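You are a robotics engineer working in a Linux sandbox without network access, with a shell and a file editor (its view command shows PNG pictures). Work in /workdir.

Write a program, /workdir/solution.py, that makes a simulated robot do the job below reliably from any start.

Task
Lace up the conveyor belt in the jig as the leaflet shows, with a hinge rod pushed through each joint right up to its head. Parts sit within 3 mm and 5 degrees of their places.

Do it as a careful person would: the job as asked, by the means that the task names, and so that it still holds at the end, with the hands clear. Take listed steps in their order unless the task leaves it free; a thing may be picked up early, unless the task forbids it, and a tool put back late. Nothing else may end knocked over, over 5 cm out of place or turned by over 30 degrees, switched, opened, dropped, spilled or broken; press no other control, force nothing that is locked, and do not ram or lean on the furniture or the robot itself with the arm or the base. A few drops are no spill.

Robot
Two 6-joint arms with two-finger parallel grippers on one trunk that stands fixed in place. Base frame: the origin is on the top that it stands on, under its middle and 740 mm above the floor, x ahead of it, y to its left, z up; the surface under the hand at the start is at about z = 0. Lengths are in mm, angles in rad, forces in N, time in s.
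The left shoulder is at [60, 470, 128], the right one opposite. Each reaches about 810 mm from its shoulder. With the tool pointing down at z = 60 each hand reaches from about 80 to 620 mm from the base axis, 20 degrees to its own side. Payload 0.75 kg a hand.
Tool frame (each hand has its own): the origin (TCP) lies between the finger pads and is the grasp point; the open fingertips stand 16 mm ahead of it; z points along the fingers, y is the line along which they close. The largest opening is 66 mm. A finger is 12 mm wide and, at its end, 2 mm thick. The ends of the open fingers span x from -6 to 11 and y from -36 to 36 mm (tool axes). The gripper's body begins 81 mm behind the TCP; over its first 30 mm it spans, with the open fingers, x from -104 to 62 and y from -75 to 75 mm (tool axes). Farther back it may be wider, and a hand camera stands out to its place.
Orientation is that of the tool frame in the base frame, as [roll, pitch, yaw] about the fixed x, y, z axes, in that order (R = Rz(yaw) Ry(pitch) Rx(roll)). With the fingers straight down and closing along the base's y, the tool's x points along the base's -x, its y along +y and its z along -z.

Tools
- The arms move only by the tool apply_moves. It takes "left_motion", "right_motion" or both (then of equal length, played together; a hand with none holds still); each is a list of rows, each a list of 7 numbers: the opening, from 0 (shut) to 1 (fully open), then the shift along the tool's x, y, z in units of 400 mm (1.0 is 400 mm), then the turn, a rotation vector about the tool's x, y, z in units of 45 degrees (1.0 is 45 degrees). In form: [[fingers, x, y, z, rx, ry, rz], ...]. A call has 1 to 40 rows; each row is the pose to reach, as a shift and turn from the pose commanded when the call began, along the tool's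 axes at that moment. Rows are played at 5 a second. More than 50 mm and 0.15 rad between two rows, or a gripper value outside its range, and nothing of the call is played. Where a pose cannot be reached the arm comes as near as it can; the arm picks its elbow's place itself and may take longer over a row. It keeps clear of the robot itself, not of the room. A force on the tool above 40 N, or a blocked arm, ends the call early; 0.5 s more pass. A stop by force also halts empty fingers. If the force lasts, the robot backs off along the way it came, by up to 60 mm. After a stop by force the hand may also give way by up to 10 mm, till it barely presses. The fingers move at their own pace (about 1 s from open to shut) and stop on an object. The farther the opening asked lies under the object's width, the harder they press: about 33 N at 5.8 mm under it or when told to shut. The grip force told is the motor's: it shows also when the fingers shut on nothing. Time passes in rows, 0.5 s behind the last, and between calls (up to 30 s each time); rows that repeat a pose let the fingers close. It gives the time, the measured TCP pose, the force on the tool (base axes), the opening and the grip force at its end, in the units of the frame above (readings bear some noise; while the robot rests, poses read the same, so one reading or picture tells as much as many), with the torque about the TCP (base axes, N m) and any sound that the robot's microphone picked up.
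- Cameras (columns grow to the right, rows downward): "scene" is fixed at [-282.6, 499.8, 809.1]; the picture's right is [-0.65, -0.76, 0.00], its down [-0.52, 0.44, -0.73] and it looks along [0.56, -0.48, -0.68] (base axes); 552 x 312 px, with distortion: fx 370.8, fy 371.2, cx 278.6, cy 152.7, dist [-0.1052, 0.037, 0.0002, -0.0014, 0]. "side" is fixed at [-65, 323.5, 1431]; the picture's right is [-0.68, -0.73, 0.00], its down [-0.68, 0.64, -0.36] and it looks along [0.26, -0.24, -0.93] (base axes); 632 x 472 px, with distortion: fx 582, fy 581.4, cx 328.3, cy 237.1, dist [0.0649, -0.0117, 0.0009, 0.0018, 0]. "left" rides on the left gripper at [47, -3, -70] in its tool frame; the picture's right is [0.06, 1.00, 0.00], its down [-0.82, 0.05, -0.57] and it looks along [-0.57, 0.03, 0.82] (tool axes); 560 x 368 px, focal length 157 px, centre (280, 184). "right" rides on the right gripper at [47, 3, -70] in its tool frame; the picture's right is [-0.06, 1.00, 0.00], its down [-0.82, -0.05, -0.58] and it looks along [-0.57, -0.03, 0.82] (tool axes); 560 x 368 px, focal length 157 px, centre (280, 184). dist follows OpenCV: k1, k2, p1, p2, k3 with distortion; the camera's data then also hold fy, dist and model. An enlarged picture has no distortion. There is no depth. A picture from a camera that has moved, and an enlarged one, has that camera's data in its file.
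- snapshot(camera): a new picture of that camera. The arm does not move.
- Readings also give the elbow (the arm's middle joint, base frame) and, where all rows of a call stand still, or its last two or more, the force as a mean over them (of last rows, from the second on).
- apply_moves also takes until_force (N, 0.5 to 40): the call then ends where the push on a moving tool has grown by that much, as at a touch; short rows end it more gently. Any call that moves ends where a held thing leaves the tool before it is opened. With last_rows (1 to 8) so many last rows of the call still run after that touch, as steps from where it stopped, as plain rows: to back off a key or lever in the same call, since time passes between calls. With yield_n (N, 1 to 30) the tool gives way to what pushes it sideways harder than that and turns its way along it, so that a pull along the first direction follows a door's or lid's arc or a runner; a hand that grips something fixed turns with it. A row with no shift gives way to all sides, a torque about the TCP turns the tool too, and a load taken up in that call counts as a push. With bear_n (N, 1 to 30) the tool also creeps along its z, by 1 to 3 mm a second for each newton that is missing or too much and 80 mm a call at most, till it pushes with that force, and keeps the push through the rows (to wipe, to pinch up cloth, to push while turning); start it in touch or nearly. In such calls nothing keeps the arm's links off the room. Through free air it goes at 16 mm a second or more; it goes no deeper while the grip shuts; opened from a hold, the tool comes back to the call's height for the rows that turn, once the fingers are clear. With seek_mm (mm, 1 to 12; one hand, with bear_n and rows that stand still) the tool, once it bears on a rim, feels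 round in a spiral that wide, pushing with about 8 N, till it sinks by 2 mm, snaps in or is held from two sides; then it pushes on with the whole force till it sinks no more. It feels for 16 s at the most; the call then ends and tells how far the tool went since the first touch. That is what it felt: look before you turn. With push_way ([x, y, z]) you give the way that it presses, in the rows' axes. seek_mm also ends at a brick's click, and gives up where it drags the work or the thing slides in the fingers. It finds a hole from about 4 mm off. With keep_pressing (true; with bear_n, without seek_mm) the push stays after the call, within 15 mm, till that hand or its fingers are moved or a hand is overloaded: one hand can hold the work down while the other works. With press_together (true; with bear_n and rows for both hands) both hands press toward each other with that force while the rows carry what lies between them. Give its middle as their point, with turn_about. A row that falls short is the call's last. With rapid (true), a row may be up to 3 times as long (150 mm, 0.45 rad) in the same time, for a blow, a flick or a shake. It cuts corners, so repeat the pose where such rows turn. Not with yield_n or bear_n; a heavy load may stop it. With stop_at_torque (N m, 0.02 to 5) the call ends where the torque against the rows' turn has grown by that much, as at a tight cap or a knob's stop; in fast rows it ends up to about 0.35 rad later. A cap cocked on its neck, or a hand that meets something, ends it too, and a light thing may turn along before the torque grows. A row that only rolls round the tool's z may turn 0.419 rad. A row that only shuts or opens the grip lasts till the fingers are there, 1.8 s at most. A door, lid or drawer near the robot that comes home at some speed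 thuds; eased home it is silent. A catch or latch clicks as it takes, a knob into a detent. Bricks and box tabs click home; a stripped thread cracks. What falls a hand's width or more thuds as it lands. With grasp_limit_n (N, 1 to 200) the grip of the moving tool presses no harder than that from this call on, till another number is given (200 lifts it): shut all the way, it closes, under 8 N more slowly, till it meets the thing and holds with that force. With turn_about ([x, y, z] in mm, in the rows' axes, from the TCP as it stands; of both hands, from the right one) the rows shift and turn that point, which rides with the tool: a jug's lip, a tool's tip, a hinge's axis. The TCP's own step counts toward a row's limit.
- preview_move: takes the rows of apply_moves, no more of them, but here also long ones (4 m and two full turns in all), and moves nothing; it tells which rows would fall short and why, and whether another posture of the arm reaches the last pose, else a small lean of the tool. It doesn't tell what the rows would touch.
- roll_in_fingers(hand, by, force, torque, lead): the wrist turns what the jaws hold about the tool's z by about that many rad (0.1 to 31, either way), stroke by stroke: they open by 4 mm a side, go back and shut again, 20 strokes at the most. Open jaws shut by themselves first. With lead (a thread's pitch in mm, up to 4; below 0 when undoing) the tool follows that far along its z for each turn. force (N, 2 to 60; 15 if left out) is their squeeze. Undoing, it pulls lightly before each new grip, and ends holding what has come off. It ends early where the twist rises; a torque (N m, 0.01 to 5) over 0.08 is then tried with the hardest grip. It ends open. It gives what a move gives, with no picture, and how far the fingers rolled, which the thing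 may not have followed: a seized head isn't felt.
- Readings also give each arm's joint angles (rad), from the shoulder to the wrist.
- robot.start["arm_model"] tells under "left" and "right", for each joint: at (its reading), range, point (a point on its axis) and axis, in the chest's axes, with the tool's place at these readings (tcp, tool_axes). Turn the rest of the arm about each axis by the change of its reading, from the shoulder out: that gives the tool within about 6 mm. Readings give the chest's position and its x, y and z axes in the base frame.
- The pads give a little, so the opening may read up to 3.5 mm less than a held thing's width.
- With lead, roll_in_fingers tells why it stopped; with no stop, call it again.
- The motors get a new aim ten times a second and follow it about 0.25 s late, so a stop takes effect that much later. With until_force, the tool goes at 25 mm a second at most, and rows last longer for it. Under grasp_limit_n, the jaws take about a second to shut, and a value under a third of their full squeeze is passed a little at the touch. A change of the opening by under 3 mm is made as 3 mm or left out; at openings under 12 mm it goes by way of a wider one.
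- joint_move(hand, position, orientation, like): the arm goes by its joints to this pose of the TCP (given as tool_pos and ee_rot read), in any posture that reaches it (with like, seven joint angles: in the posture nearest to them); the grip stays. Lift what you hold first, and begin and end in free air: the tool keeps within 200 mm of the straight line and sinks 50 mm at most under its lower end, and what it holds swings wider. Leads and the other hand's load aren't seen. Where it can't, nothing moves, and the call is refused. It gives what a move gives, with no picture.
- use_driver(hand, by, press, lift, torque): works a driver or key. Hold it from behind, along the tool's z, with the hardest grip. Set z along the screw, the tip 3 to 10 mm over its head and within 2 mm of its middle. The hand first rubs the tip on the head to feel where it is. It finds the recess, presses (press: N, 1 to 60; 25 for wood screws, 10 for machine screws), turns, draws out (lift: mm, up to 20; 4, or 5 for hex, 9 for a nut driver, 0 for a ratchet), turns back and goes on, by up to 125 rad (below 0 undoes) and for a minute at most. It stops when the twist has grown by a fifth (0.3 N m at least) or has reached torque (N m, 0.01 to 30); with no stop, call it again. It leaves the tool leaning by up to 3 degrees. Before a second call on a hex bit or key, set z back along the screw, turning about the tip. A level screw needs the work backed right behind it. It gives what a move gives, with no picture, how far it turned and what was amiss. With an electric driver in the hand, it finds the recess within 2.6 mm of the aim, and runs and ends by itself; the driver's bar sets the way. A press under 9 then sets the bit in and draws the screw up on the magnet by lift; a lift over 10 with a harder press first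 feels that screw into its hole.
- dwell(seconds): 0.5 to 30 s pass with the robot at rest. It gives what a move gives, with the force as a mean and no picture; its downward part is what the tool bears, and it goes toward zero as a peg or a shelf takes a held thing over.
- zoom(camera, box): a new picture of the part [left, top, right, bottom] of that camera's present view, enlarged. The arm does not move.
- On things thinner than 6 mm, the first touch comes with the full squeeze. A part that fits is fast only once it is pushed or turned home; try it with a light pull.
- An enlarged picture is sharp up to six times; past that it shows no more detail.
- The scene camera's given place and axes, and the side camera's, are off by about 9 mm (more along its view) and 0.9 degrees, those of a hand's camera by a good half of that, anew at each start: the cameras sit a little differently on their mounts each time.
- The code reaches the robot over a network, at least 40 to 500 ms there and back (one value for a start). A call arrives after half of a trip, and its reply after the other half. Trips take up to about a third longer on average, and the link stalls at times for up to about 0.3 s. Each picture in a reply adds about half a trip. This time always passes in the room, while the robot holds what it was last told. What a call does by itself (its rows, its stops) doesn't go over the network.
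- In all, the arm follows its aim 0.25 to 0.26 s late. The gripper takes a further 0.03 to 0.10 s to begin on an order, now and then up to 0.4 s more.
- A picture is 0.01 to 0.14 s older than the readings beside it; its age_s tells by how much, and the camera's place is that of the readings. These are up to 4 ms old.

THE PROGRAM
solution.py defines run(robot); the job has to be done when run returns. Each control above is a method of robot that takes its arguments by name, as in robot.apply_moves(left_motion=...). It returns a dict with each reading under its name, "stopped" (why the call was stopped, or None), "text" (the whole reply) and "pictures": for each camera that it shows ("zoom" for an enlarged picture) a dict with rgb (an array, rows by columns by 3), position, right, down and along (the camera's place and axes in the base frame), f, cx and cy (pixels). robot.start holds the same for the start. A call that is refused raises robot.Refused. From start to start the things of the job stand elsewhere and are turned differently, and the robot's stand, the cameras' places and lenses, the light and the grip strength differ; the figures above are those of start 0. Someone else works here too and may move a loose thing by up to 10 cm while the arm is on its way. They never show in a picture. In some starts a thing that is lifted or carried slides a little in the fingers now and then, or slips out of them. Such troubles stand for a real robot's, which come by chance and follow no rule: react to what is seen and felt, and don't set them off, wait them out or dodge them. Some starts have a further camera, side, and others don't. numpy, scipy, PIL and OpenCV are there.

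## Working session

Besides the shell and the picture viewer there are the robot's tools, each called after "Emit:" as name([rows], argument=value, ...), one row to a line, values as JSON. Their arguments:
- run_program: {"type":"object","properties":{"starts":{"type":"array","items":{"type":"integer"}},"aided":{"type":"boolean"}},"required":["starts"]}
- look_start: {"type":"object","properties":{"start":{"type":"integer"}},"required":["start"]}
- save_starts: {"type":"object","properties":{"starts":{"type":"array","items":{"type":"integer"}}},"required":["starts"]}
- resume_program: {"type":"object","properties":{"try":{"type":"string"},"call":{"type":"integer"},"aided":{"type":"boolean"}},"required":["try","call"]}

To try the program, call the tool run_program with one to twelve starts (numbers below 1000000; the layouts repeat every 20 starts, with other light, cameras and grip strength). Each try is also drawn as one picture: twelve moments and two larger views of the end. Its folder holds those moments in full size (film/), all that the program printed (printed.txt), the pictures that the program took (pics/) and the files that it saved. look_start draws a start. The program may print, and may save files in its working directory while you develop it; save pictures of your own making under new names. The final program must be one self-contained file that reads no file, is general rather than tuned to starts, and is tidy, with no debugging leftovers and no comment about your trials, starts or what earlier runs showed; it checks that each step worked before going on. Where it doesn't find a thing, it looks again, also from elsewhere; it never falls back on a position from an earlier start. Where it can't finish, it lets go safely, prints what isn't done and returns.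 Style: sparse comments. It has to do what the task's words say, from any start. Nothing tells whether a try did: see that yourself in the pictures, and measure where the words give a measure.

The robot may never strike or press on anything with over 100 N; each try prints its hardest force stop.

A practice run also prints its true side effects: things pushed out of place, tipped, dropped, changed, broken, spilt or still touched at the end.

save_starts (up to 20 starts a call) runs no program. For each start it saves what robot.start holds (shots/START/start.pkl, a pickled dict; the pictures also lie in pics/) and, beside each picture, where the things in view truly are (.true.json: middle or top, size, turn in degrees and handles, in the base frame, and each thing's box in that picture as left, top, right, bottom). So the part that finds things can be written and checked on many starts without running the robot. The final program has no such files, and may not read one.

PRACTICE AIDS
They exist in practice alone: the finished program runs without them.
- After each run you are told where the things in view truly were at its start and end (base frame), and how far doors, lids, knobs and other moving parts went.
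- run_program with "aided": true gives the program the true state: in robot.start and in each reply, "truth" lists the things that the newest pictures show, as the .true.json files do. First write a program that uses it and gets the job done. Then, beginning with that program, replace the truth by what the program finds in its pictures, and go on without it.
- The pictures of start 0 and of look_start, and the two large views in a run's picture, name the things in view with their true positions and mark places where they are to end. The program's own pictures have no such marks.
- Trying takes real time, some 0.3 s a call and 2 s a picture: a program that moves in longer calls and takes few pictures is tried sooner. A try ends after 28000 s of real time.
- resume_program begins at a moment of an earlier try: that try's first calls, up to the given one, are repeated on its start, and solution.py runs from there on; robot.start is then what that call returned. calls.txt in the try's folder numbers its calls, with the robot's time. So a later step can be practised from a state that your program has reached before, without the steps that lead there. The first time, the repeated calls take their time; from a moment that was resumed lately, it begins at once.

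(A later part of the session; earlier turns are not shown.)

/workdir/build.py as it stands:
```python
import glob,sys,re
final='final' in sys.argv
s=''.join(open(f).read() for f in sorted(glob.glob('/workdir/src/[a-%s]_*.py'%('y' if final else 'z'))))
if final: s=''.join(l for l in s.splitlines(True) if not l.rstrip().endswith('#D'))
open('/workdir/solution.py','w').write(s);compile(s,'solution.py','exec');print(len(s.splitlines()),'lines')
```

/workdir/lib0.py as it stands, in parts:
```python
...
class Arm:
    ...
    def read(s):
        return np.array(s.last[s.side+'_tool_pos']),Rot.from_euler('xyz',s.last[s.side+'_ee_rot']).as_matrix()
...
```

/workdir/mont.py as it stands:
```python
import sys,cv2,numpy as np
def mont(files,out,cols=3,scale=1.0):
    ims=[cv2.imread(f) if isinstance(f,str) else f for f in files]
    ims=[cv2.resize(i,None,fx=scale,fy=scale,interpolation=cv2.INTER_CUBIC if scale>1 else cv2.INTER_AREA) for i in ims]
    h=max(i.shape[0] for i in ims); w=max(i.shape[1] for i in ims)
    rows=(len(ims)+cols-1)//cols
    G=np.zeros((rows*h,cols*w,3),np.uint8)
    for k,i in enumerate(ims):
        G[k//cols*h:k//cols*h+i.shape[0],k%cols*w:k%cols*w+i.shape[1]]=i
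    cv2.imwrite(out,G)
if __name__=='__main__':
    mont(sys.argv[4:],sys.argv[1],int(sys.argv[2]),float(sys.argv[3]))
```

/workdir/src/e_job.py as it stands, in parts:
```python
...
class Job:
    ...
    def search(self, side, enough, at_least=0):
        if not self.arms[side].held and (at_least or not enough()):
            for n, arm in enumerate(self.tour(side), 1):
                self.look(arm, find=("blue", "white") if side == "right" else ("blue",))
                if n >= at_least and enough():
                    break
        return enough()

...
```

```bash
cd /workdir; ls runs/045_start165 runs/045_start165/pics | head -20; ls runs/045_start165/pics | wc -l; grep -n -E "snapshot|zoom" runs/045_start165/calls.txt | sed -n '52,66p' | cut -c1-120; sed -n '/def sight_last/,/return False/p;/def behind_belt/,/^$/p' solution.py
```

```text
runs/045_start165:
calls.txt
film
film.png
pics
printed.txt
solution.py

runs/045_start165/pics:
000_left.json
000_left.png
000_right.json
000_right.png
000_scene.json
000_scene.png
000_side.json
000_side.png
003_zoom.json
003_zoom.png
004_zoom.json
282
180:180 316.8 s snapshot
182:182 320.7 s snapshot
184:184 322.5 s snapshot
186:186 325.1 s snapshot
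188:188 327.3 s snapshot
195:195 338.9 s snapshot
197:197 343.6 s snapshot
199:199 345.8 s snapshot
202:202 349.2 s snapshot
205:205 352.6 s snapshot
207:207 357.8 s snapshot
209:209 360.2 s snapshot
211:211 362.8 s snapshot
212:212 363.6 s snapshot
214:214 366.3 s snapshot
    def behind_belt(self, arm, T, x, z=0.0):
        """Tool pose whose shut fingers touch the back of a last module at T, once it has moved on by x."""
        grip = min((knuckle_grip(y, lean) for y, lean in product(KNUCKLE_COSTS, (15, 8, 0))),
                   key=lambda grip: self.strain_in_jig(arm, len(self.belt), grip) + 0.1 * abs(grip[1, 3]))
        return T @ shift(x - 11, 0, 2 + z) @ grip

    def sight_last(self, arm):
        last = self.belt[len(self.belt)]
        for x, z in ((8, 70), (-7, 95), (-22, 120)):
            arm.opening = 32
            self.travel(arm, self.behind_belt(arm, self.slot(last.slot), x, z))
            if self.look(arm) is last.seen:
                return True
            self.world.loosen(last, spread((5, 3, 0), (0, 0, 0.05)))
        return False
```

```bash
cd /workdir; ls runs/045_start165/pics/*.png | xargs -n1 basename | sed -n '55,85p' | tr '\n' ' '; P=runs/045_start165/pics; sed -n '150,215p' runs/045_start165/calls.txt | awk '{printf "%s:%s ", $1, substr($4,1,5)}'
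```

```text
210_left.png 215_left.png 217_left.png 219_left.png 221_left.png 223_left.png 231_left.png 233_left.png 235_left.png 239_left.png 242_left.png 244_left.png 246_left.png 248_left.png 249_left.png 251_left.png 254_left.png 256_left.png 257_left.png 259_left.png 261_left.png 263_left.png 265_left.png 272_left.png 274_left.png 276_left.png 279_left.png 283_left.png 285_left.png 287_left.png 289_left.png 150:apply 151:zoom 152:apply 153:apply 154:apply 155:apply 156:apply 157:apply 158:apply 159:apply 160:zoom 161:apply 162:apply 163:apply 164:apply 165:apply 166:apply 167:apply 168:zoom 169:apply 170:apply 171:snaps 172:apply 173:snaps 174:apply 175:apply 176:snaps 177:apply 178:apply 179:apply 180:snaps 181:apply 182:snaps 183:apply 184:snaps 185:apply 186:snaps 187:apply 188:snaps 189:apply 190:apply 191:apply 192:apply 193:apply 194:apply 195:snaps 196:apply 197:snaps 198:apply 199:snaps 200:apply 201:apply 202:snaps 203:apply 204:apply 205:snaps 206:apply 207:snaps 208:apply 209:snaps 210:apply 211:snaps 212:snaps 213:apply 214:snaps 215:apply 
```

```bash
cd /workdir; P=runs/045_start165/pics; python mont.py /tmp/m.jpg 2 1.0 $P/231_left.png $P/244_left.png $P/246_left.png $P/248_left.png; python build.py
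```

```text
1649 lines
```

View /tmp/m.jpg

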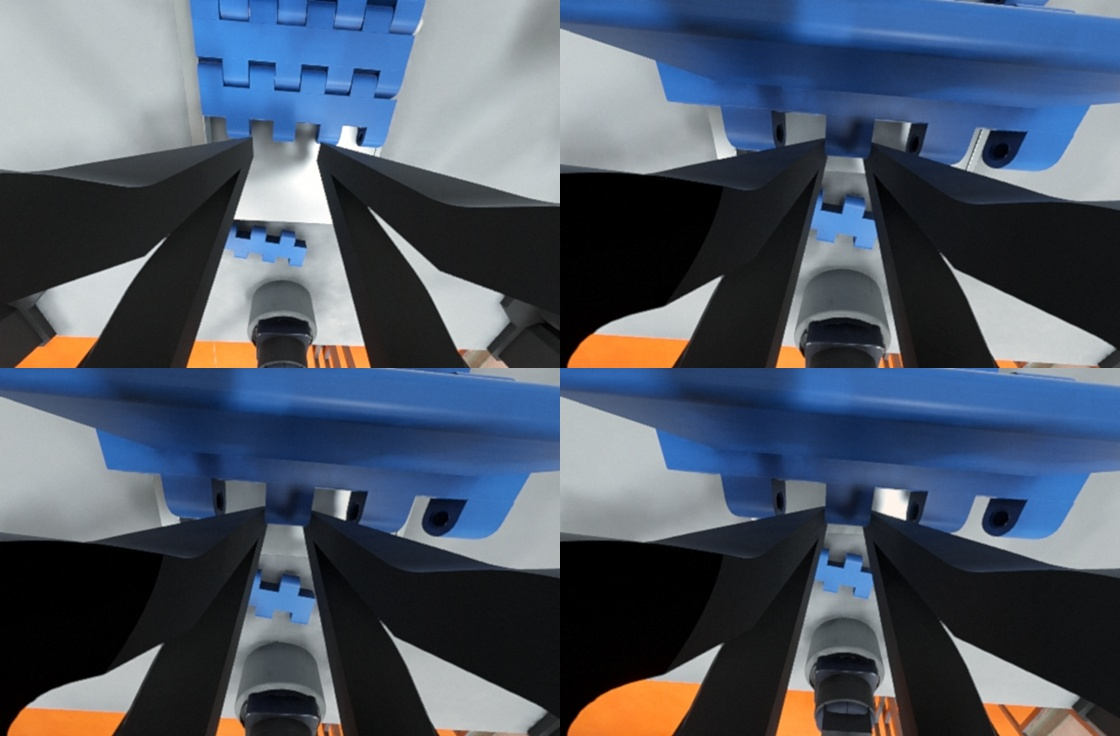

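Emit:
run_program(starts=[165])

```text
start 165: the program ran to its end; ended at 583 s after 359 calls; force stops 0; side effects: none; picture: runs/046_start165/film.png
truly, at the start (base frame, mm): flight module middle [379.0, 362.0, 26.0], turned 3.0 degrees; hinge rod middle [288.0, -431.0, 25.0], turned 20.0 degrees; flat belt module middle [208.0, 236.0, 8.0], turned -81.0 degrees; hinge rod middle [322.0, -418.0, 25.0], turned -160.0 degrees; flat belt module middle [127.0, 51.0, 8.0], turned 83.0 degrees; hinge rod middle [355.0, -406.0, 25.0], turned -160.0 degrees; flight module middle [444.0, 225.0, 26.0], turned -88.0 degrees; hinge rod middle [388.0, -394.0, 25.0], turned -160.0 degrees; flat belt module middle [343.0, 165.0, 8.0], turned -73.0 degrees; hinge rod middle [421.0, -382.0, 25.0], turned -160.0 degrees; rod rack middle [355.0, -407.0, 13.0], turned -70.0 degrees; probe chart middle [584.0, -855.0, 133.0], turned -90.0 degrees
truly, at the end (base frame, mm): flight module middle [366.0, 6.0, 54.0], turned 89.0 degrees; hinge rod middle [284.0, -431.0, 25.0], turned 20.0 degrees; flat belt module middle [329.0, 6.0, 36.0], turned -91.0 degrees; hinge rod middle [318.0, -419.0, 25.0], turned -160.0 degrees; flat belt module middle [127.0, 51.0, 8.0], turned 83.0 degrees; hinge rod middle [351.0, -407.0, 25.0], turned -160.0 degrees; flight module middle [324.0, 245.0, 26.0], turned -87.0 degrees; hinge rod middle [386.0, 2.0, 36.0], turned 180.0 degrees; flat belt module middle [291.0, 6.0, 36.0], turned -91.0 degrees; hinge rod middle [348.0, 3.0, 35.0], turned 179.0 degrees; rod rack middle [351.0, -408.0, 13.0], turned -70.0 degrees
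Setback: the end of the belt cannot be made out
Setback: the end of the belt cannot be made out
Setback: the end of the belt cannot be made out
Setback: the end of the belt cannot be made out
Setback: the end of the belt cannot be made out
Setback: the end of the belt cannot be made out
Setback: the end of the belt cannot be made out
Setback: the end of the belt cannot be made out
Setback: the end of the belt cannot be made out
Setback: the end of the belt cannot be made out
Setback: the end of the belt cannot be made out
Setback: the end of the belt cannot be made out
Setback: the end of the belt cannot be made out
Setback: the end of the belt cannot be made out
Not done: module 3, module 4, module 5, rod 3, rod 4, rod 5, the last check
```

```bash
cd /workdir; grep -n -E "^grip|^aside|SETBACK" runs/046_start165/log.txt | cut -c1-110 | head -14; grep -n -B14 -m1 "SETBACK" runs/046_start165/log.txt | cut -c1-170; python - <<'E'
import glob,re,collections
C=collections.defaultdict(list)
for f in sorted(glob.glob('runs/03[4-9]_start*/log.txt')+glob.glob('runs/04*_start*/log.txt')):
    L=open(f).read().splitlines(); g=None
    for i,l in enumerate(L):
        if l.startswith('grip'): g=re.search(r'\] (\[.*\]) cost',l)[1]
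        if l.startswith('hover') :
            m=re.findall(r'(end0|flat\d|flight\d)\*?:([\d.]+)/(\d+)',L[i-1])
            last=max(m,key=lambda x:x[0][-1]) if m else None
            if last is None or last[0]=='flat3': C[g].append(int(last[2]) if last else 0)
for g,v in sorted(C.items()): print(g,len(v),sorted(v)[:25])
E
```

```text
13:grip left [384. 358.  -0.   0.  -0. -88.] [9.5, 15] cost 0
83:grip left [214. 233.   0.   0.  -0.   8.] [9.5, 15] cost 0
158:grip left [347. 161.   0.  -0.   0.  16.] [9.5, 15] cost 1
188:grip left [448. 220.   0.   0.   0.   2.] [9.5, 15] cost 1
209:SETBACK advance (6,) the end of the belt cannot be made out 
224:SETBACK advance (6,) the end of the belt cannot be made out 
239:SETBACK advance (6,) the end of the belt cannot be made out 
240:aside 0.0 [330. 240.   0.   0.   0.   1.]
246:grip left [330. 240.  -0.   0.   0.   2.] [9.5, 15] cost 0
267:SETBACK advance (6,) the end of the belt cannot be made out 
282:SETBACK advance (6,) the end of the belt cannot be made out 
297:SETBACK advance (6,) the end of the belt cannot be made out 
298:aside 0.0 [330. 240.  -0.   0.   0.   2.]
304:grip left [329. 241.  -0.   0.   0.   2.] [9.5, 15] cost 0
195-hold 0.77 n 229 [ 2.1  1.1  0.6 -0.4 -1.  -0.6] w 17.5
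196-  [57] call 187 l
197-route [0.3]
198-hold 0.76 n 194 [ 0.2  0.1 -0.3  0.1  1.2  0.1] w 17.5
199-  [58] call 189 l flat:0.89/37/s0.7
200-hover, unseen [-31.2  -1.9  27.5   0.6   1.7   0. ]
201-route [49.1]
202-hold 0.78 n 184 [-0. -0.  0. -0. -0.  0.] w 17.5
203-  [59] call 191 l flat:0.90/48/s0.7
204-hover, unseen [-13.6  -3.4  36.    0.1  -0.1   0.2]
205-route [51.1]
206-hold 0.79 n 200 [-0. -0. -0. -0.  0.  0.] w 17.5
207-  [60] call 193 l flat:0.90/39/s0.4
208-hover, unseen [-24.7  -3.9  69.7   0.1   0.1  -0.1]
209:SETBACK advance (6,) the end of the belt cannot be made out 
[-28.5, 0] 1 [0]
[-28.5, 15] 9 [90, 92, 93, 111, 112, 116, 120, 123, 129]
[-28.5, 8] 4 [72, 74, 95, 100]
[47.5, 15] 1 [127]
[47.5, 24] 6 [34, 47, 51, 59, 66, 66]
[9.5, 0] 1 [0]
[9.5, 15] 83 [0, 0, 0, 0, 0, 0, 0, 0, 0, 0, 0, 0, 0, 0, 0, 0, 0, 0, 0, 0, 0, 0, 0, 0, 0]
[9.5, 8] 3 [85, 108, 154]
```

```bash
cd /workdir; python - <<'E'
import glob,re,collections
for f in sorted(glob.glob('runs/03[4-9]_start*/log.txt')+glob.glob('runs/04*_start*/log.txt')):
    L=open(f).read().splitlines(); g=None; out=[]
    if L[0].startswith('PLAN'): continue
    for i,l in enumerate(L):
        if l.startswith('grip'): g=re.search(r'\] (\[.*\]) cost',l)[1]
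        if l.startswith('hover') :
            m=re.findall(r'(end0|flat\d|flight\d)\*?:([\d.]+)/(\d+)',L[i-1])
            last=max(m,key=lambda x:x[0][-1]) if m else ('-',0,0)
            if last[0] in('end0','flat3','-'): out.append(f"{g.replace(' ','')}{last[0][0]}{last[2]}")
    if '046' not in f: print(f[5:-8].replace('_start','_'),*out, end=' | ')
E
python mont.py /tmp/m.jpg 2 1.0 runs/046_start165/v013.jpg runs/046_start165/v014.jpg runs/046_start165/v058.jpg runs/046_start165/v056.jpg; sed -n 20,34p runs/046_start165/log.txt | cut -c1-150
```

```text
034_110 [9.5,8]e50 [9.5,0]-0 [-28.5,8]f72 [-28.5,0]-0 | 034_130 [9.5,8]e63 [-28.5,8]f100 | 034_95 [9.5,8]e114 [9.5,8]f85 | 034_96 [9.5,8]e81 [9.5,8]f108 | 035_120 [9.5,24]e121 [9.5,15]f130 | 035_121 [9.5,15]e127 [9.5,15]f104 | 035_122 [9.5,15]e74 [9.5,15]f81 | 035_123 [9.5,15]e149 [9.5,15]f95 | 035_124 [9.5,15]e112 [9.5,15]f93 | 035_125 [9.5,15]e92 [9.5,15]f107 | 035_126 [9.5,15]e148 [9.5,15]f117 | 035_127 [9.5,15]e102 [47.5,24]f51 | 035_150 [9.5,15]e101 [-28.5,8]f95 | 035_97 [9.5,15]e140 [-28.5,15]f123 | 035_98 [9.5,15]e127 [9.5,15]f84 | 035_99 [9.5,15]e111 [9.5,15]f116 | 036_124 [9.5,15]e118 [9.5,15]f80 | 036_126 [9.5,15]e143 [9.5,15]f122 | 036_128 [9.5,15]e112 [9.5,15]f93 | 036_129 [9.5,15]e131 [47.5,24]f59 | 036_131 [9.5,15]e96 [-28.5,15]f92 | 036_132 [9.5,15]e140 [-28.5,15]f120 | 036_133 [9.5,15]e124 [9.5,15]f124 | 036_134 [9.5,15]e148 [9.5,15]f105 | 036_135 [9.5,24]e97 [9.5,15]f124 | 036_136 [9.5,15]e136 [9.5,15]f127 | 036_137 [9.5,15]e134 [-28.5,15]f112 | 036_138 [9.5,15]e147 [9.5,15]f93 | 038_141 [47.5,15]e147 | 038_146 [-28.5,15]e112 | 038_148 | 039_141 [9.5,8]e114 | 039_146 [9.5,8]e125 | 039_148 [9.5,15]e124 | 044_149 [9.5,15]e122 [47.5,24]f66 | 044_151 [9.5,15]e138 [-28.5,15]f129 | 044_152 [9.5,15]e107 [-28.5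,15]f116 | 044_153 [9.5,15]e140 [9.5,15]f130 | 044_154 [9.5,15]e141 [9.5,15]f127 | 044_155 [9.5,15]e131 [9.5,15]f111 | 044_156 [9.5,15]e141 [9.5,15]f112 | 044_157 [9.5,15]e115 [-28.5,15]f93 | 044_158 [9.5,15]e132 [9.5,15]f100 | 044_159 [9.5,15]e144 [9.5,15]f119 | 044_160 [9.5,24]e86 [9.5,15]f109 | 044_161 [9.5,15]e135 [9.5,15]f115 | hold 0.69 n 241 [ 1.5  0.5  0.7 -0.2 -1.4  0. ] w 17.5
  [11] call 27 l
route [8.]
hold 0.76 n 182 [-0.1  0.1 -0.1  0.2  1.4  0.1] w 17.5
  [12] call 31 l end0:0.80/22/s0.6 flat:0.98/55/s1.6 flat:0.94/31/s0.5
hover [-26.1  -1.1  30.    0.8   0.1   0.6]
hold 0.77 n 211 [ 0.  -0.   0.   0.2 -0.1  0.1] w 17.5
  [13] call 33 l flat:0.96/36/s0.6
hold 0.77 n 204 [ 0.   0.1 -0.  -0.   0.  -0. ] w 17.5
  [14] call 35 l flat:0.95/34/s0.7
seen [-24.7   0.1   1.5   0.    0.3  -0.2]
slide 2.0 [-11.9  -0.3   1.5   0.   -0.1  -0.4]
slide on [-4.6 -1.   1.6 -0.  -0.1 -0.3]
slide home [ 1.5 -0.9  1.2 -0.1 -0.  -0.4]
route [37.9]
```

View /tmp/m.jpg

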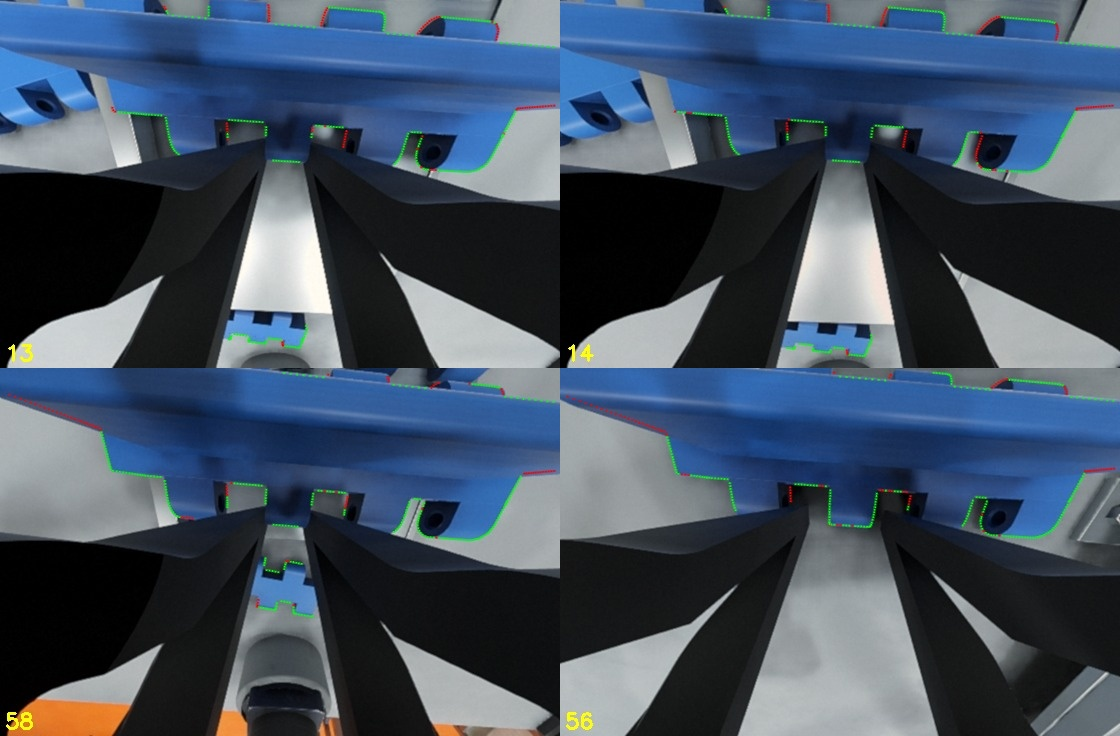

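```bash
cd /workdir; ls; wc -l src/*.py; cat src/e_job.py
```

```text
build.py
dev
e1.py
e10.py
e11.py
e12.py
e13.py
e14.py
e2.py
e3.py
e4.py
e5.py
e6.py
e7.py
e8.py
e9.py
exp.py
final_v1.py
final_v2.py
final_v3.py
lib0.py
mont.py
pics
runs
shots
sm.sh
solution.py
src
src_bak1
src_bak2
src_bak3
src_bak4
src_bak5
src_bak6
src_bak7
src_bak8
src_bak9
start0
  185 src/a_geom.py
  237 src/b_view.py
  374 src/c_map.py
  197 src/d_arm.py
  612 src/e_job.py
   44 src/z_debug.py
 1649 total


# ---------------------------------------------------------------- the job

VIEWPOINTS = {"right": [(320, -400, 260, 90), (320, -210, 240, 90), (250, -330, 230, 130), (400, -300, 230, 50),
                        (330, -120, 200, 90), (200, -250, 240, 90), (400, -450, 220, 90)],
              "left": [(300, 400, 260, -90), (300, 220, 260, -90), (330, 20, 170, -180), (420, 300, 230, 0),
                       (230, 250, 230, -170), (440, 250, 220, -90), (170, 170, 240, -90), (330, 480, 230, -40)]}
LOOK_AROUND = [(0, 0, 130, 0), (0, 0, 170, 0.9), (0, 0, 170, -0.9), (-70, 70, 170, 0), (-70, -70, 170, 0),
               (80, 0, 170, 0), (0, 0, 220, 1.6), (0, 0, 220, -1.6)]
KNUCKLE_COSTS = {9.5: 0, -28.5: 4, 47.5: 5}
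LEAN_COSTS = {15: 0, 24: 3, 8: 4, 0: 8, 33: 8}
ROD_GRIP = fingers_at(ROD_GRIP_AT, 0, -4, 0, 0.17)
HOPELESS = 150.0


def knuckle_grip(y, lean, heading=np.pi):
    """Tool pose in a module's frame, astride the near knuckle at y and leaning outward by so many degrees."""
    lean = np.radians(lean)
    return shift(-22, y, 8) @ turn(1, -lean) @ fingers_at(0, 0, -4 - 3 * np.sin(lean) ** 2, heading)


def strain(*margins):
    """A cost that grows steeply as margins run out."""
    return np.sum(20 * np.exp(np.minimum(-np.array(margins) / 4, 20)) + 0.15 * np.maximum(25 - np.array(margins), 0))


class Job:
    def __init__(self, robot):
        self.robot, self.world = robot, Map()
        self.arms = {side: Arm(robot, self.world, side) for side in SIDES}
        self.belt, self.done, self.tried = {}, set(), []

    # ------------------------------------------------------------ getting about

    def travel(self, arm, goal):
        """Goes to a pose low over whatever lies between, turning where there is room."""
        world, here, body, terrain = self.world, arm.tool(), arm.body(), self.world.terrain()
        routes, options = [[goal]], []
        for x, y in ((270, 230), (330, 330), (220, 130)):
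            hub = [shift(x - T[0, 3], y * SIDES[arm.side] - T[1, 3]) @ T for T in (here, goal)]
            routes += [[hub[0], goal], [hub[1], goal], [*hub, goal]]
        for route in routes:
            path = arm.path(route, 22)
            floor = 38 if arm.held else 65
            heights = np.array([T[2, 3] + world.rise(apply(T, body), terrain, floor) for T in path])
            apart = np.maximum(abs(np.subtract.outer(*[np.arange(len(path))] * 2)) - 1, 0)
            path = [shift(z=z - T[2, 3]) @ T for z, T in zip((heights - 10 * apart).max(1), path)]
            gaps = [min(world.gap(apply(T, body), []), arm.slack(T) + 8) for T in path]
            options.append((min(gaps) - min(12, gaps[0], gaps[-1]) + 0.01 * np.mean(np.minimum(gaps, 30)), path))
            if options[-1][0] > -1:
                break
        say('route', np.round([o[0] for o in options], 1))  #D
        arm.move(*max(options, key=lambda o: o[0])[1], goal, pace=25)

    def park(self, arm):
        s = SIDES[arm.side]
        if arm.tool()[1, 3] * s < 370 or arm.tool()[2, 3] < 200:
            self.travel(arm, fingers_at(300, 400 * s, 260, -s * np.pi / 2, -0.17))

    def use(self, side):
        for arm in self.arms.values():
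            if arm.side != side:
                self.park(arm)
        return self.arms[side]

    # ------------------------------------------------------------ looking

    def look(self, arm, find=(), around=None, scale=1.0, hold=True, wanted=None):
        """Brings the map up to date from a new picture. A fallen rod is too unsure to serve as a landmark."""
        view, world = arm.picture(around, scale), self.world
        if arm.held:
            if hold:
                arm.check_hold(view)
            arm.mask_held(view)
        for thing in sorted(world.things, key=lambda t: norm(world.relative(view, t)[:3, 3])):
            if thing is wanted or "white" in find or not (thing.kind == "rod" and thing.fallen):
                world.track(view, thing)
        if "blue" in find:
            world.discover_modules(view)
        if "white" in find:
            world.discover_rods(view)
        shown(self, view)  #D
        return view

    def loose(self, *kinds):
        return [t for t in self.world.things if t.kind in kinds and t.slot is None]

    def member(self, k):
        return self.belt[k] if k else self.world.jig

    def slot(self, k):
        return self.world.pose(self.member(k - 1)) @ shift(-PITCH)

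    def bore(self, k):
        return self.world.pose(self.member(k - 1)) @ BORE

    def tour(self, side):
        """Takes the open hand to one viewpoint after another."""
        for x, y, z, heading in VIEWPOINTS[side]:
            arm = self.use(side)
            arm.opening = OPEN
            self.travel(arm, fingers_at(x, y, z, np.radians(heading), -0.2))
            yield arm

    def search(self, side, enough, at_least=0):
        if not self.arms[side].held and (at_least or not enough()):
            for n, arm in enumerate(self.tour(side), 1):
                self.look(arm, find=("blue", "white") if side == "right" else ("blue",))
                if n >= at_least and enough():
                    break
        return enough()

    def survey(self):
        for arm in self.arms.values():
            arm.synchronise()
        for side, arm in self.arms.items():
            if not (arm.calibrate() or any(arm.calibrate() for _ in self.tour(side))):
                raise Setback(f"the {side} camera cannot make out its fingers")
        self.search("right", lambda: len(self.loose("rod")) >= 5, 2)
        self.search("left", lambda: self.world.jig and len(self.loose("flat")) > 2 and len(self.loose("flight")) > 1, 3)
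        say('map', *[f'{t.kind}{desc(self.world.pose(t))[[0, 1, 5]].round()}{t.fin:.0f}' for t in self.world.things])  #D
        if not self.world.jig:
            raise Setback("the jig was not found")

    def look_for(self, arm, colour, place):
        """Looks round a place for a part that fell or vanished there."""
        known, heading = list(self.world.things), heading_of(arm.tool())
        self.world.falls[colour].append(place)
        arm.move(shift(z=max(1, 120 - arm.tool()[2, 3])) @ arm.tool(), pace=15)
        arm.opening = OPEN
        for x, y, z, spin in LOOK_AROUND:
            wish = flat(*place[:2], 0, heading + spin) @ fingers_at(20 + x, y, z, 0)
            outward = wrist_of(wish, arm.side)[:2]
            nearer = (shift(*-back * outward / norm(outward)) @ wish for back in (0, 35, 70, 105))
            goal = next((T for T in nearer if min(arm.slack(T), self.world.gap(apply(T, arm.body()), [])) > 0), None)
            if goal is not None:
                self.travel(arm, goal)
                self.look(arm, find=(colour,))
                if any(thing not in known for thing in self.world.things):
                    say('found', *[f'{t.kind}{desc(self.world.pose(t)).round()}' for t in self.world.things if t not in known])  #D
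                    return

    def confirm(self, arm, thing):
        world, kind, known = self.world, thing.kind, list(self.world.things)
        view = self.look(arm, find=("blue",) * (kind != "rod"), wanted=thing)
        if thing.seen is not view:
            doubtful = [t for t in world.things if t is thing or t.kind == kind == "rod" and t.seen is not view]
            world.things = [t for t in world.things if t not in doubtful]
            if all(t in known for t in world.things):
                self.look_for(arm, thing.colour, world.middle(thing))
            raise Setback("the part is no longer where it was")
        if thing.kind != kind:
            raise Setback("the module is of the other kind")
        if kind == "rod" and world.reverse(view, thing):
            raise Setback("the rod lies the other way round")

    def reach_for(self, arm, thing, grip):
        """Comes down on a thing in steps, with a look after each; aslant if a fin leans over the grip."""
        def above(z):
            T = self.world.pose(thing)
            up = T[2, :3] * [thing.kind != "flight" or T[2, 0] * grip[0, 3] > 0, 1, 1]
            return T @ shift(*z * up / norm(up)) @ grip

        for side in (45, -45, 0) if thing.fallen else (0,):
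            if not side or arm.slack(above(62) @ shift(y=side)) > 0:
                self.travel(arm, above(62) @ shift(y=side))
                self.confirm(arm, thing)
        arm.move(above(22), pace=10)
        self.confirm(arm, thing)
        for _ in range(2):
            arm.move(above(8), pace=5)
            arm.move(above(0), pace=4, learn=0.3)
            self.confirm(arm, thing)
            say('pick err', (inv(above(0)) @ arm.tool())[:3, 3], desc(self.world.pose(thing)))  #D
            if norm(arm.tool()[:3, 3] - above(0)[:3, 3]) < 3:
                return
        raise Setback("the hand did not come down on the part")

    # ------------------------------------------------------------ modules

    def strain_in_jig(self, arm, k, grip):
        poses, terrain = [self.slot(k) @ shift(x, 0, z) @ grip for x, z in ((3, 0), (-31, 3))], self.world.terrain()
        return strain(min(map(arm.slack, poses)), min(self.world.gap(apply(T, PALM), terrain) for T in poses))

    def grips(self, module, arms, costs):
        """Ways to take a module, each with its cost; costs gives that of the grip itself, for an arm."""
        terrain = self.world.terrain(module)
        for (arm, *style), cost in costs.items():
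            for flip in (np.eye(4), HALF_TURN):
                T = self.world.pose(module) @ flip @ knuckle_grip(*style)
                if arm in arms and T[2, 2] < -0.4 and arm.slack(T) > -6 and (style[1] or module.kind == "flat"):
                    margins = (min(arm.slack(T), arm.slack(shift(z=60) @ T) + 8), apply(T, PALM)[:, 2].min() - 6,
                               self.world.gap(apply(T, hand_points(36)), terrain))
                    again = sum(a == b for old in self.tried for a, b in zip(old, (arm, *style)))
                    yield cost + strain(*margins) + 3 * again, module, arm, flip, style

    def choose_grip(self, modules, k, kind):
        """A grip that serves in the jig as well; failing that, one with which the module can be laid out better."""
        arms, options = [arm for arm in self.arms.values() if not arm.held], []
        direct = {(arm, y, lean): a + b + 4 * (arm.side == "right") + self.strain_in_jig(arm, k, knuckle_grip(y, lean))
                  for arm, (y, a), (lean, b) in product(arms, KNUCKLE_COSTS.items(), LEAN_COSTS.items())}
        for module in modules:
            if module.kind == kind and self.world.pose(module)[2, 2] > 0.75:
                options += self.grips(module, arms, direct)
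        if min((o[0] for o in options), default=np.inf) > 50:
            aside = {(arm, y, lean, heading): 50 + a + 0.4 * abs(lean - 15) + 10 * (arm.side == "right")
                     for arm, (y, a) in product(arms, KNUCKLE_COSTS.items())
                     for lean, heading in product(range(0, 181, 10), (np.pi, 0))}
            for module in modules:
                options += self.grips(module, arms, aside)
        best = min(options, key=lambda o: o[0], default=[np.inf])
        if best[0] > HOPELESS + 50:
            raise Setback("no module can be taken safely")
        say('grip', best[2].side, desc(self.world.pose(best[1]) @ best[3]).round(), best[4], f'cost {best[0]:.0f}')  #D
        return best[1:]

    def pick_module(self, k, kind):
        world = self.world
        if not any(self.search(side, lambda: self.loose(kind)) for side in ("left", "right")):
            raise Setback(f"no {kind} module was found")
        in_the_way = [module for module in self.loose("flat", "flight") if world.on_jig(module)]
        module, arm, flip, style = self.choose_grip(in_the_way or self.loose(kind), k, kind)
        self.tried.append((arm, *style))
        self.use(arm.side).opening = 36
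        self.reach_for(arm, module, flip @ knuckle_grip(*style))
        arm.grasp(module, world.pose(module) @ flip, 14, 20)
        self.draw_clear(arm)
        arm.move(shift(z=30) @ arm.tool(), pace=8)
        return arm

    def draw_clear(self, arm):
        """Slides the held module out from the jig, under whose rim it may lie."""
        J = self.world.pose(self.world.jig)
        points = apply(inv(J) @ arm.tool() @ arm.hold, SLAB)
        low = points[points[:, 2] < -9]
        moves = (far * way for far in range(0, 60, 4) for way in np.array([[0, 1, 0], [0, -1, 0], [-1, 0, 0]]))
        clear = (move for move in moves if not len(low) or box_gap(low + move, [-237, -82, -60], [55, 89, 60]) > 8)
        move = next(clear, np.zeros(3))
        if move.any():
            say('draw clear', move)  #D
            arm.move(shift(*J[:3, :3] @ move + [0, 0, 1]) @ arm.tool(), pace=4, learn=0)

    def place_module(self, arm, k):
        """Sets the held module on the plate and slides it along the fence into mesh."""
        world, module, last = self.world, arm.held, self.member(k - 1)

        def at(x, y, z):
            return self.slot(k) @ shift(x, y, z) @ inv(arm.hold)

        def offset():
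            return twist(inv(self.slot(k)) @ arm.tool() @ arm.hold) * [1, 1, 1, 57.3, 57.3, 57.3]  #D
            return (inv(self.slot(k)) @ arm.tool() @ arm.hold)[:3, 3]

        for x, z in ((-28, 29), (-17, 38), (-24, 70)):
            self.travel(arm, at(x, -4, z))
            if self.look(arm) is last.seen:
                break
            say('hover, unseen', offset())  #D
            world.loosen(last, spread((2, 2, 0.1), (0, 0, 0.015)))
        else:
            raise Setback("the end of the belt cannot be made out")
        say('hover', offset())  #D
        arm.move(at(-29, -4, 24), at(-31, -3, 6), pace=8)
        self.look(arm)
        arm.move(at(-25, -0.5, 3), pace=3)
        self.look(arm)
        say('seen', offset())  #D
        for y in (2.0, 4.5, 0.0, 6.5, -2.5):
            arm.move(at(-20, y, 1), at(-10, y, 0), pace=2.5, learn=0)
            say('slide', f'{y:.1f}', offset())  #D
            y = min(y, offset()[1] + 0.7)
            arm.move(at(-4, y, 0), pace=2.5, learn=0)
            say('slide on', offset())  #D
            if offset()[0] > -13:
                break
            arm.move(at(-26, -0.5, 2), pace=4, learn=0)
        else:
            raise Setback("the knuckles did not mesh")
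        arm.move(at(3, y, 0), pace=2.5, learn=0)
        say('slide home', offset())  #D
        arm.release(32)
        module.slot, module.fallen, self.belt[k] = k, False, module
        world.things.append(module)
        self.expect_in_place(k)
< truncated lines 333-362 >
...tands so far short of T, a little past there."""
        arm.opening = 0
        arm.move(*(self.behind_belt(arm, T, -gap - 7, z) for z in (25, 0)), pace=8)
        arm.move(self.behind_belt(arm, T, 9), pace=3, learn=0)
        say('shove', (inv(self.behind_belt(arm, T, 0)) @ arm.tool())[:3, 3], REPLIES[-1][2][arm.side + '_ft_force'])  #D
        arm.move(self.behind_belt(arm, T, -4), pace=4, learn=0)

    def close_up(self, arm):
        """Checks the joints that have no rod yet, and pushes them shut from behind if they gape."""
        last = len(self.belt)
        joints_left = [k for k in sorted(self.belt) if not self.member(k - 1).pinned]
        for _ in range(5):
            seen = self.sight_last(arm)
            gapes = {k: self.gape(k) if seen or k < last else np.inf for k in joints_left}
            gap = max(gapes.values())
            if gap < 1.8:
                return
            if gap == np.inf:
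                for k in range(max(gapes, key=gapes.get), last + 1):
                    self.belt.pop(k).slot = None
                    self.done.discard(("module", k))
                raise Setback("a module does not lie in its place")
            self.shove(arm, self.slot(last), gap)
            for k in joints_left:
                self.expect_in_place(k)
        raise Setback("the joints do not close")

    def take_up_slack(self):
        """The hinges have play, which adds up along the belt; a belt that has crept out is pushed together."""
        arm, count = self.use("left"), len(self.belt)
        if not self.sight_last(arm):
            raise Setback("the end of the belt cannot be made out")
        T = self.world.pose(self.belt[count])
        stretch = -(inv(self.world.pose(self.world.jig)) @ T)[0, 3] - PITCH * count
        say('stretch', f'{-stretch:.1f}')  #D
        if stretch > 0:
            self.shove(arm, T @ shift(1), 1)

    def set_aside(self, arm):
        """Lays the held module on a free spot of the table, as nearly upright as the hand allows."""
        world, module, terrain, options = self.world, arm.held, self.world.terrain(), []
        palm = apply(inv(arm.hold), PALM)
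        roll = next((r for r in np.arange(0, 2.1, 0.1) if apply(resting(module.kind, r), palm)[:, 2].min() > 12), 0)
        rest, origin = resting(module.kind, roll), arm.origin[:2, 3]
        for spot in [origin] + [np.array(p) for p in product(range(130, 480, 40), range(0, 450, 40))]:
            if world.gap(np.r_[spot, 8][None], terrain) > 30:
                for yaw in heading_of(arm.origin) + np.radians(np.arange(0, 360, 30)):
                    T = flat(*spot, 0, yaw) @ rest @ inv(arm.hold)
                    if arm.slack(T) > 0:
                        margins = (arm.slack(T), world.gap(apply(T, hand_points(36)), terrain),
                                   world.gap(apply(flat(*spot, 0, yaw), SLAB), terrain) - 8 - 20 * roll)
                        awkward = 0.03 * (norm(spot - origin) + 1.5 * norm(spot - [300, 230])) + 4 * abs(np.sin(yaw))
                        options.append((strain(*margins) + awkward, T))
        if not options:
            raise Setback("there is no free spot for the module")
        goal = min(options, key=lambda o: o[0])[1]
        say('aside', np.degrees(roll), desc(goal @ arm.hold).round())  #D
        self.lay_down(arm, goal)
        if roll > 0.15:
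            world.things.remove(module)
            self.look_for(arm, "blue", world.middle(module))

    def lay_down(self, arm, goal):
        thing = arm.held
        self.travel(arm, shift(z=40) @ goal)
        self.look(arm, hold=False)
        arm.move(shift(z=10) @ goal, pace=8)
        arm.move(shift(z=0.5) @ goal, pace=4, learn=0)
        self.world.put(thing, goal @ arm.hold, spread((5, 5, 0.3), (0.003, 0.003, 0.05)))
        self.world.things.append(thing)
        arm.release(34)
        back = arm.tool() @ shift(z=-15)
        arm.move(back, shift(z=35) @ back, pace=8)

    def add_module(self, k):
        kind = "flight" if k in FLIGHT_SLOTS else "flat"
        arm = next((arm for arm in self.arms.values() if arm.held and arm.held.kind != "rod"), None)
        if k not in self.belt:
            arm = self.use((arm or self.pick_module(k, kind)).side)
            self.look(arm)
            grip = inv(arm.hold)
            askew = grip[0, 0] < 0.75 or abs(grip[1, 1]) < 0.993 or self.strain_in_jig(arm, k, grip) > HOPELESS / 2
            if askew or arm.held.kind != kind or any(map(self.world.on_jig, self.loose("flat", "flight"))):
                self.set_aside(arm)
                raise Setback("the module had to be laid aside first")
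            self.place_module(arm, k)
        self.close_up(arm or self.use("left"))

    # ------------------------------------------------------------ rods

    def in_bore(self, k, T):
        x, y, z = apply(inv(self.bore(k)) @ T, [ROD_LENGTH, 0, 0])
        return x > 0 and np.hypot(y, z) < 6

    def tip(self, arm, k):
        """Where the held rod's tip is, in the frame of bore k."""
        return apply(inv(self.bore(k)) @ arm.tool() @ arm.hold, [ROD_LENGTH, 0, 0])

    def tip_at(self, arm, k, x, y=0.0, z=0.0):
        return self.bore(k) @ shift(x - ROD_LENGTH, y, z) @ inv(arm.hold)

    def pick_rod(self, arm, k):
        world, options = self.world, []
        if not self.search("right", lambda: self.loose("rod")):
            raise Setback("no rod was found")
        started = [rod for rod in self.loose("rod") if self.in_bore(k, world.pose(rod))]
        for rod, roll in product(started or self.loose("rod"), np.arange(-4, 5) * 0.18):
            T, in_the_way = world.pose(rod) @ turn(0, roll) @ ROD_GRIP, rod.fallen and world.on_jig(rod)
            opening, hand = 30, apply(T, hand_points(30))
            if in_the_way:  # a fin may stand close by, while the fingertips may touch what the rod lies on
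                opening, hand = 15, apply(T, hand_points(15, gap=2.0))
                hand = hand[hand[:, 2] > T[2, 3] - 7]
            room = world.gap(hand, world.terrain(rod))
            cost = strain(arm.slack(T) - 3, room) + (20 + 200 * (T[2, 3] < 27)) * abs(roll)
            if cost < HOPELESS and not (in_the_way and room < -1.5):
                cost += 0.02 * abs(apply(inv(self.bore(k)), world.middle(rod))[1]) - 80 * in_the_way
                options.append((cost + 20 * len(rod.approaches) + 15 * rod.approaches.count(roll), rod, roll, opening))
        if not options:
            world.things = [thing for thing in world.things if thing not in self.loose("rod")]
            raise Setback("no rod can be taken safely")
        _, rod, roll, arm.opening = min(options, key=lambda o: o[0])
        rod.approaches.append(roll)
        say('rod', desc(world.pose(rod)).round(), roll, f'cost {_:.0f}')  #D
        self.reach_for(arm, rod, turn(0, roll) @ ROD_GRIP)
        arm.grasp(rod, world.pose(rod) @ turn(0, roll), 2, 7)
        if not started:
            arm.move(shift(z=20) @ arm.tool(), pace=8)

    def start_rod(self, arm, k):
        """Steers the held rod's tip into the bore, watching both through the slit between the fingers."""
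        at, module = partial(self.tip_at, arm, k), self.member(k - 1)

        def sight():
            return self.look(arm, around=apply(arm.hold, [55, 0, 0]), scale=2.5)

        self.travel(arm, at(160, 0, 66))
        self.look(arm, hold=False)
        if self.gape(k) > 3:
            self.done.discard(("module", len(self.belt)))
            raise Setback("the joint is not closed")
        arm.move(at(-10, 0, 66), at(-10, 0, 22), pace=20)
        sight()
        say('tip', self.tip(arm, k))  #D
        for _ in range(4):
            arm.move(at(-42, 0, 12), at(-30, 0, 5), pace=6)
            if not self.world.sight_bore(sight(), module):
                raise Setback("the bore cannot be made out")
            say('bore', self.tip(arm, k))  #D
            for x, z in ((-22, 2), (-15, 0.5), (-9, 0)):
                arm.move(at(x, 0, z), pace=3)
            self.world.sight_bore(sight(), module)
            say('aimed', self.tip(arm, k))  #D
            if norm(self.tip(arm, k)[1:]) < 3:
                arm.move(at(-3), pace=3)
                arm.move(at(8), pace=3, learn=0)
                say('first', self.tip(arm, k), REPLIES[-1][2]['right_ft_force'])  #D
            if self.tip(arm, k)[0] > 4.5:
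                arm.move(at(22), pace=5, learn=0)
                view = arm.picture(apply(arm.hold, [55, 0, 0]), 2.5)
                shown(self, view)  #D
                if view.threaded(inv(self.world.camera(view)) @ self.bore(k)):
                    return
                arm.move(at(-10), pace=5, learn=0)
            say('REAIM')  #D
        arm.move(at(-25, 0, 5), pace=6, learn=0)
        raise Setback("the rod's tip did not find the bore")

    def feed_rod(self, arm, k):
        """Feeds the held rod in as far as the fingers can go, wiggling it where it sticks."""
        def depth():
            return self.tip(arm, k)[0]

        at, rod = partial(self.tip_at, arm, k), arm.held
        try:
            for x in (x for x in (24, 43, 62, 81, 100, 117) if x > depth() + 6):
                for y, z in ((0, 0), (1, 1.5), (-1.5, 0.5), (2.5, 0.5), (0, -1.5), (0, 2.5)):
                    arm.move(at(x, y, z + 0.017 * x), pace=5, learn=0)
                    say('in', x, y, z, f'{depth():.1f}', REPLIES[-1][2]['right_ft_force'], (inv(at(x)) @ arm.tool())[:3, 3], apply(inv(self.bore(k)) @ arm.tool() @ arm.hold, [15, 0, 0])[1:])  #D
                    if depth() > x - 5:
                        break
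                    arm.move(at(depth() - 6), pace=4, learn=0)
                else:
                    raise Setback("the rod did not go in")
        except Setback:
            if not arm.dropped():
                arm.move(at(-25), pace=6, learn=0)
            else:
                self.world.put(rod, self.bore(k) @ shift(depth() - ROD_LENGTH), spread((6, 1, 3), (0.001, 0.025, 0.01)))
                self.world.things.append(rod)
                rod.fallen = False
                arm.release(26)
            raise
        arm.release(26)
        self.member(k - 1).pinned = True
        arm.move(shift(z=25) @ arm.tool(), pace=8, learn=0.3)

    def seat_rod(self, arm, k):
        """Pushes the rod home with shut fingers until its head is seen to touch the belt."""
        def behind(gap, z=0.0):
            return self.bore(k) @ fingers_at(-HEAD - 5 - gap, aside, z - 2, 0, 0.17)

        for press, allowed in ((5, 0.8), (8, 1.0), (5, 1.0), (11, 1.3), (5, 1.3), (None, 1.6)):
            for member in self.belt.values():
                self.world.loosen(member, spread((0.7, 0.7, 0.05), (0, 0, 0.005)))
            arm.opening = 0
            self.travel(arm, self.bore(k) @ fingers_at(25, 0, 62, 0, 0.05))
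            view = self.look(arm, around=(inv(arm.tool()) @ self.bore(k))[:3, 3], scale=2.2)
            gap, aside = view.head(inv(self.world.camera(view)) @ self.bore(k)) or (np.inf, 0)
            shown(self, view); say('gap', gap)  #D
            if gap < allowed:
                return
            if press is None:
                raise Setback("the rod is not seen to be in up to its head")
            if gap == np.inf:
                arm.doubt()
            gap = gap if gap < 12 else 42
            arm.move(behind(gap + 22, 62), behind(gap + 22, 3), pace=12)
            for back in (gap + 13, gap + 5, 3, -press):
                arm.move(behind(back), pace=4, learn=0.7 * (back > gap + 3))
                say('push', round(back), (inv(behind(back)) @ arm.tool())[:3, 3], REPLIES[-1][2]['right_ft_force'])  #D
            arm.move(behind(10), behind(10, 35), pace=7, learn=0)

    def add_rod(self, k):
        arm = self.use("right")
        if not self.member(k - 1).pinned:
            if not arm.held:
                self.pick_rod(arm, k)
            if not self.in_bore(k, arm.tool() @ arm.hold):
                self.start_rod(arm, k)
            self.feed_rod(arm, k)
        self.seat_rod(arm, k)

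    # ------------------------------------------------------------ the whole

    def advance(self, count):
        """Does the leaflet's first steps, as far as they are not done or have come undone."""
        for what, k in LEAFLET[:count]:
            if (what, k) not in self.done:
                (self.add_module if what == "module" else self.add_rod)(k)
                self.done.add((what, k))
                self.tried.clear()

    def finish(self):
        """Later steps may have jogged the belt, so it is pushed together and each head is checked again."""
        self.advance(len(LEAFLET))
        self.take_up_slack()
        for k in sorted(self.belt):
            self.done.remove(("rod", k))
            self.add_rod(k)
            self.done.add(("rod", k))

    def recover(self, patience=2):
        """Gets the hands clear after a setback. A part is laid down once its grip has failed too often."""
        for arm in self.arms.values():
            thing, dropped = arm.held, arm.dropped()
            if dropped:
                place, arm.held, self.tried = apply(arm.tool() @ arm.hold, thing.middle), None, self.tried[:-1]
            if arm.tool()[2, 3] < 110:
                arm.move(shift(z=40) @ arm.tool(), pace=10)
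            arm.synchronise()
            arm.doubt()
            arm.failures += 1
            if dropped:
                self.look_for(arm, thing.colour, place)
            elif thing and arm.failures > patience and thing.kind == "rod":
                self.lay_down(self.use(arm.side), arm.origin @ inv(arm.hold))
            elif thing and arm.failures > patience:
                self.set_aside(self.use(arm.side))
            if thing and not arm.held and self.belt and not self.member(len(self.belt) - 1).pinned:
                self.done.discard(("module", len(self.belt)))

    def attempt(self, action, *args):
        for tries in range(14):
            try:
                if tries:
                    self.recover()
                action(*args)
                return True
            except (Setback, self.robot.Refused, ValueError) as trouble:
                print(f"Setback: {trouble}")
                say('SETBACK', action.__name__, args, trouble, traceback.format_exc() * isinstance(trouble, ValueError))  #D
        return False

    def leave(self):
        self.recover(patience=0)
        for arm in self.arms.values():
            arm.opening = OPEN
            self.park(arm)


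def run(robot):
    job = Job(robot)
    laced = job.attempt(job.survey) and all(job.attempt(job.advance, count + 1) for count in range(len(LEAFLET)))
    checked = laced and job.attempt(job.finish)
    clear = job.attempt(job.leave)
    missing = [f"{what} {k}" for what, k in LEAFLET if (what, k) not in job.done]
    missing += [name for name, done in (("the last check", checked), ("clearing the hands", clear)) if not done]
    print("Not done: " + ", ".join(missing) if missing else "The belt is laced.")
```

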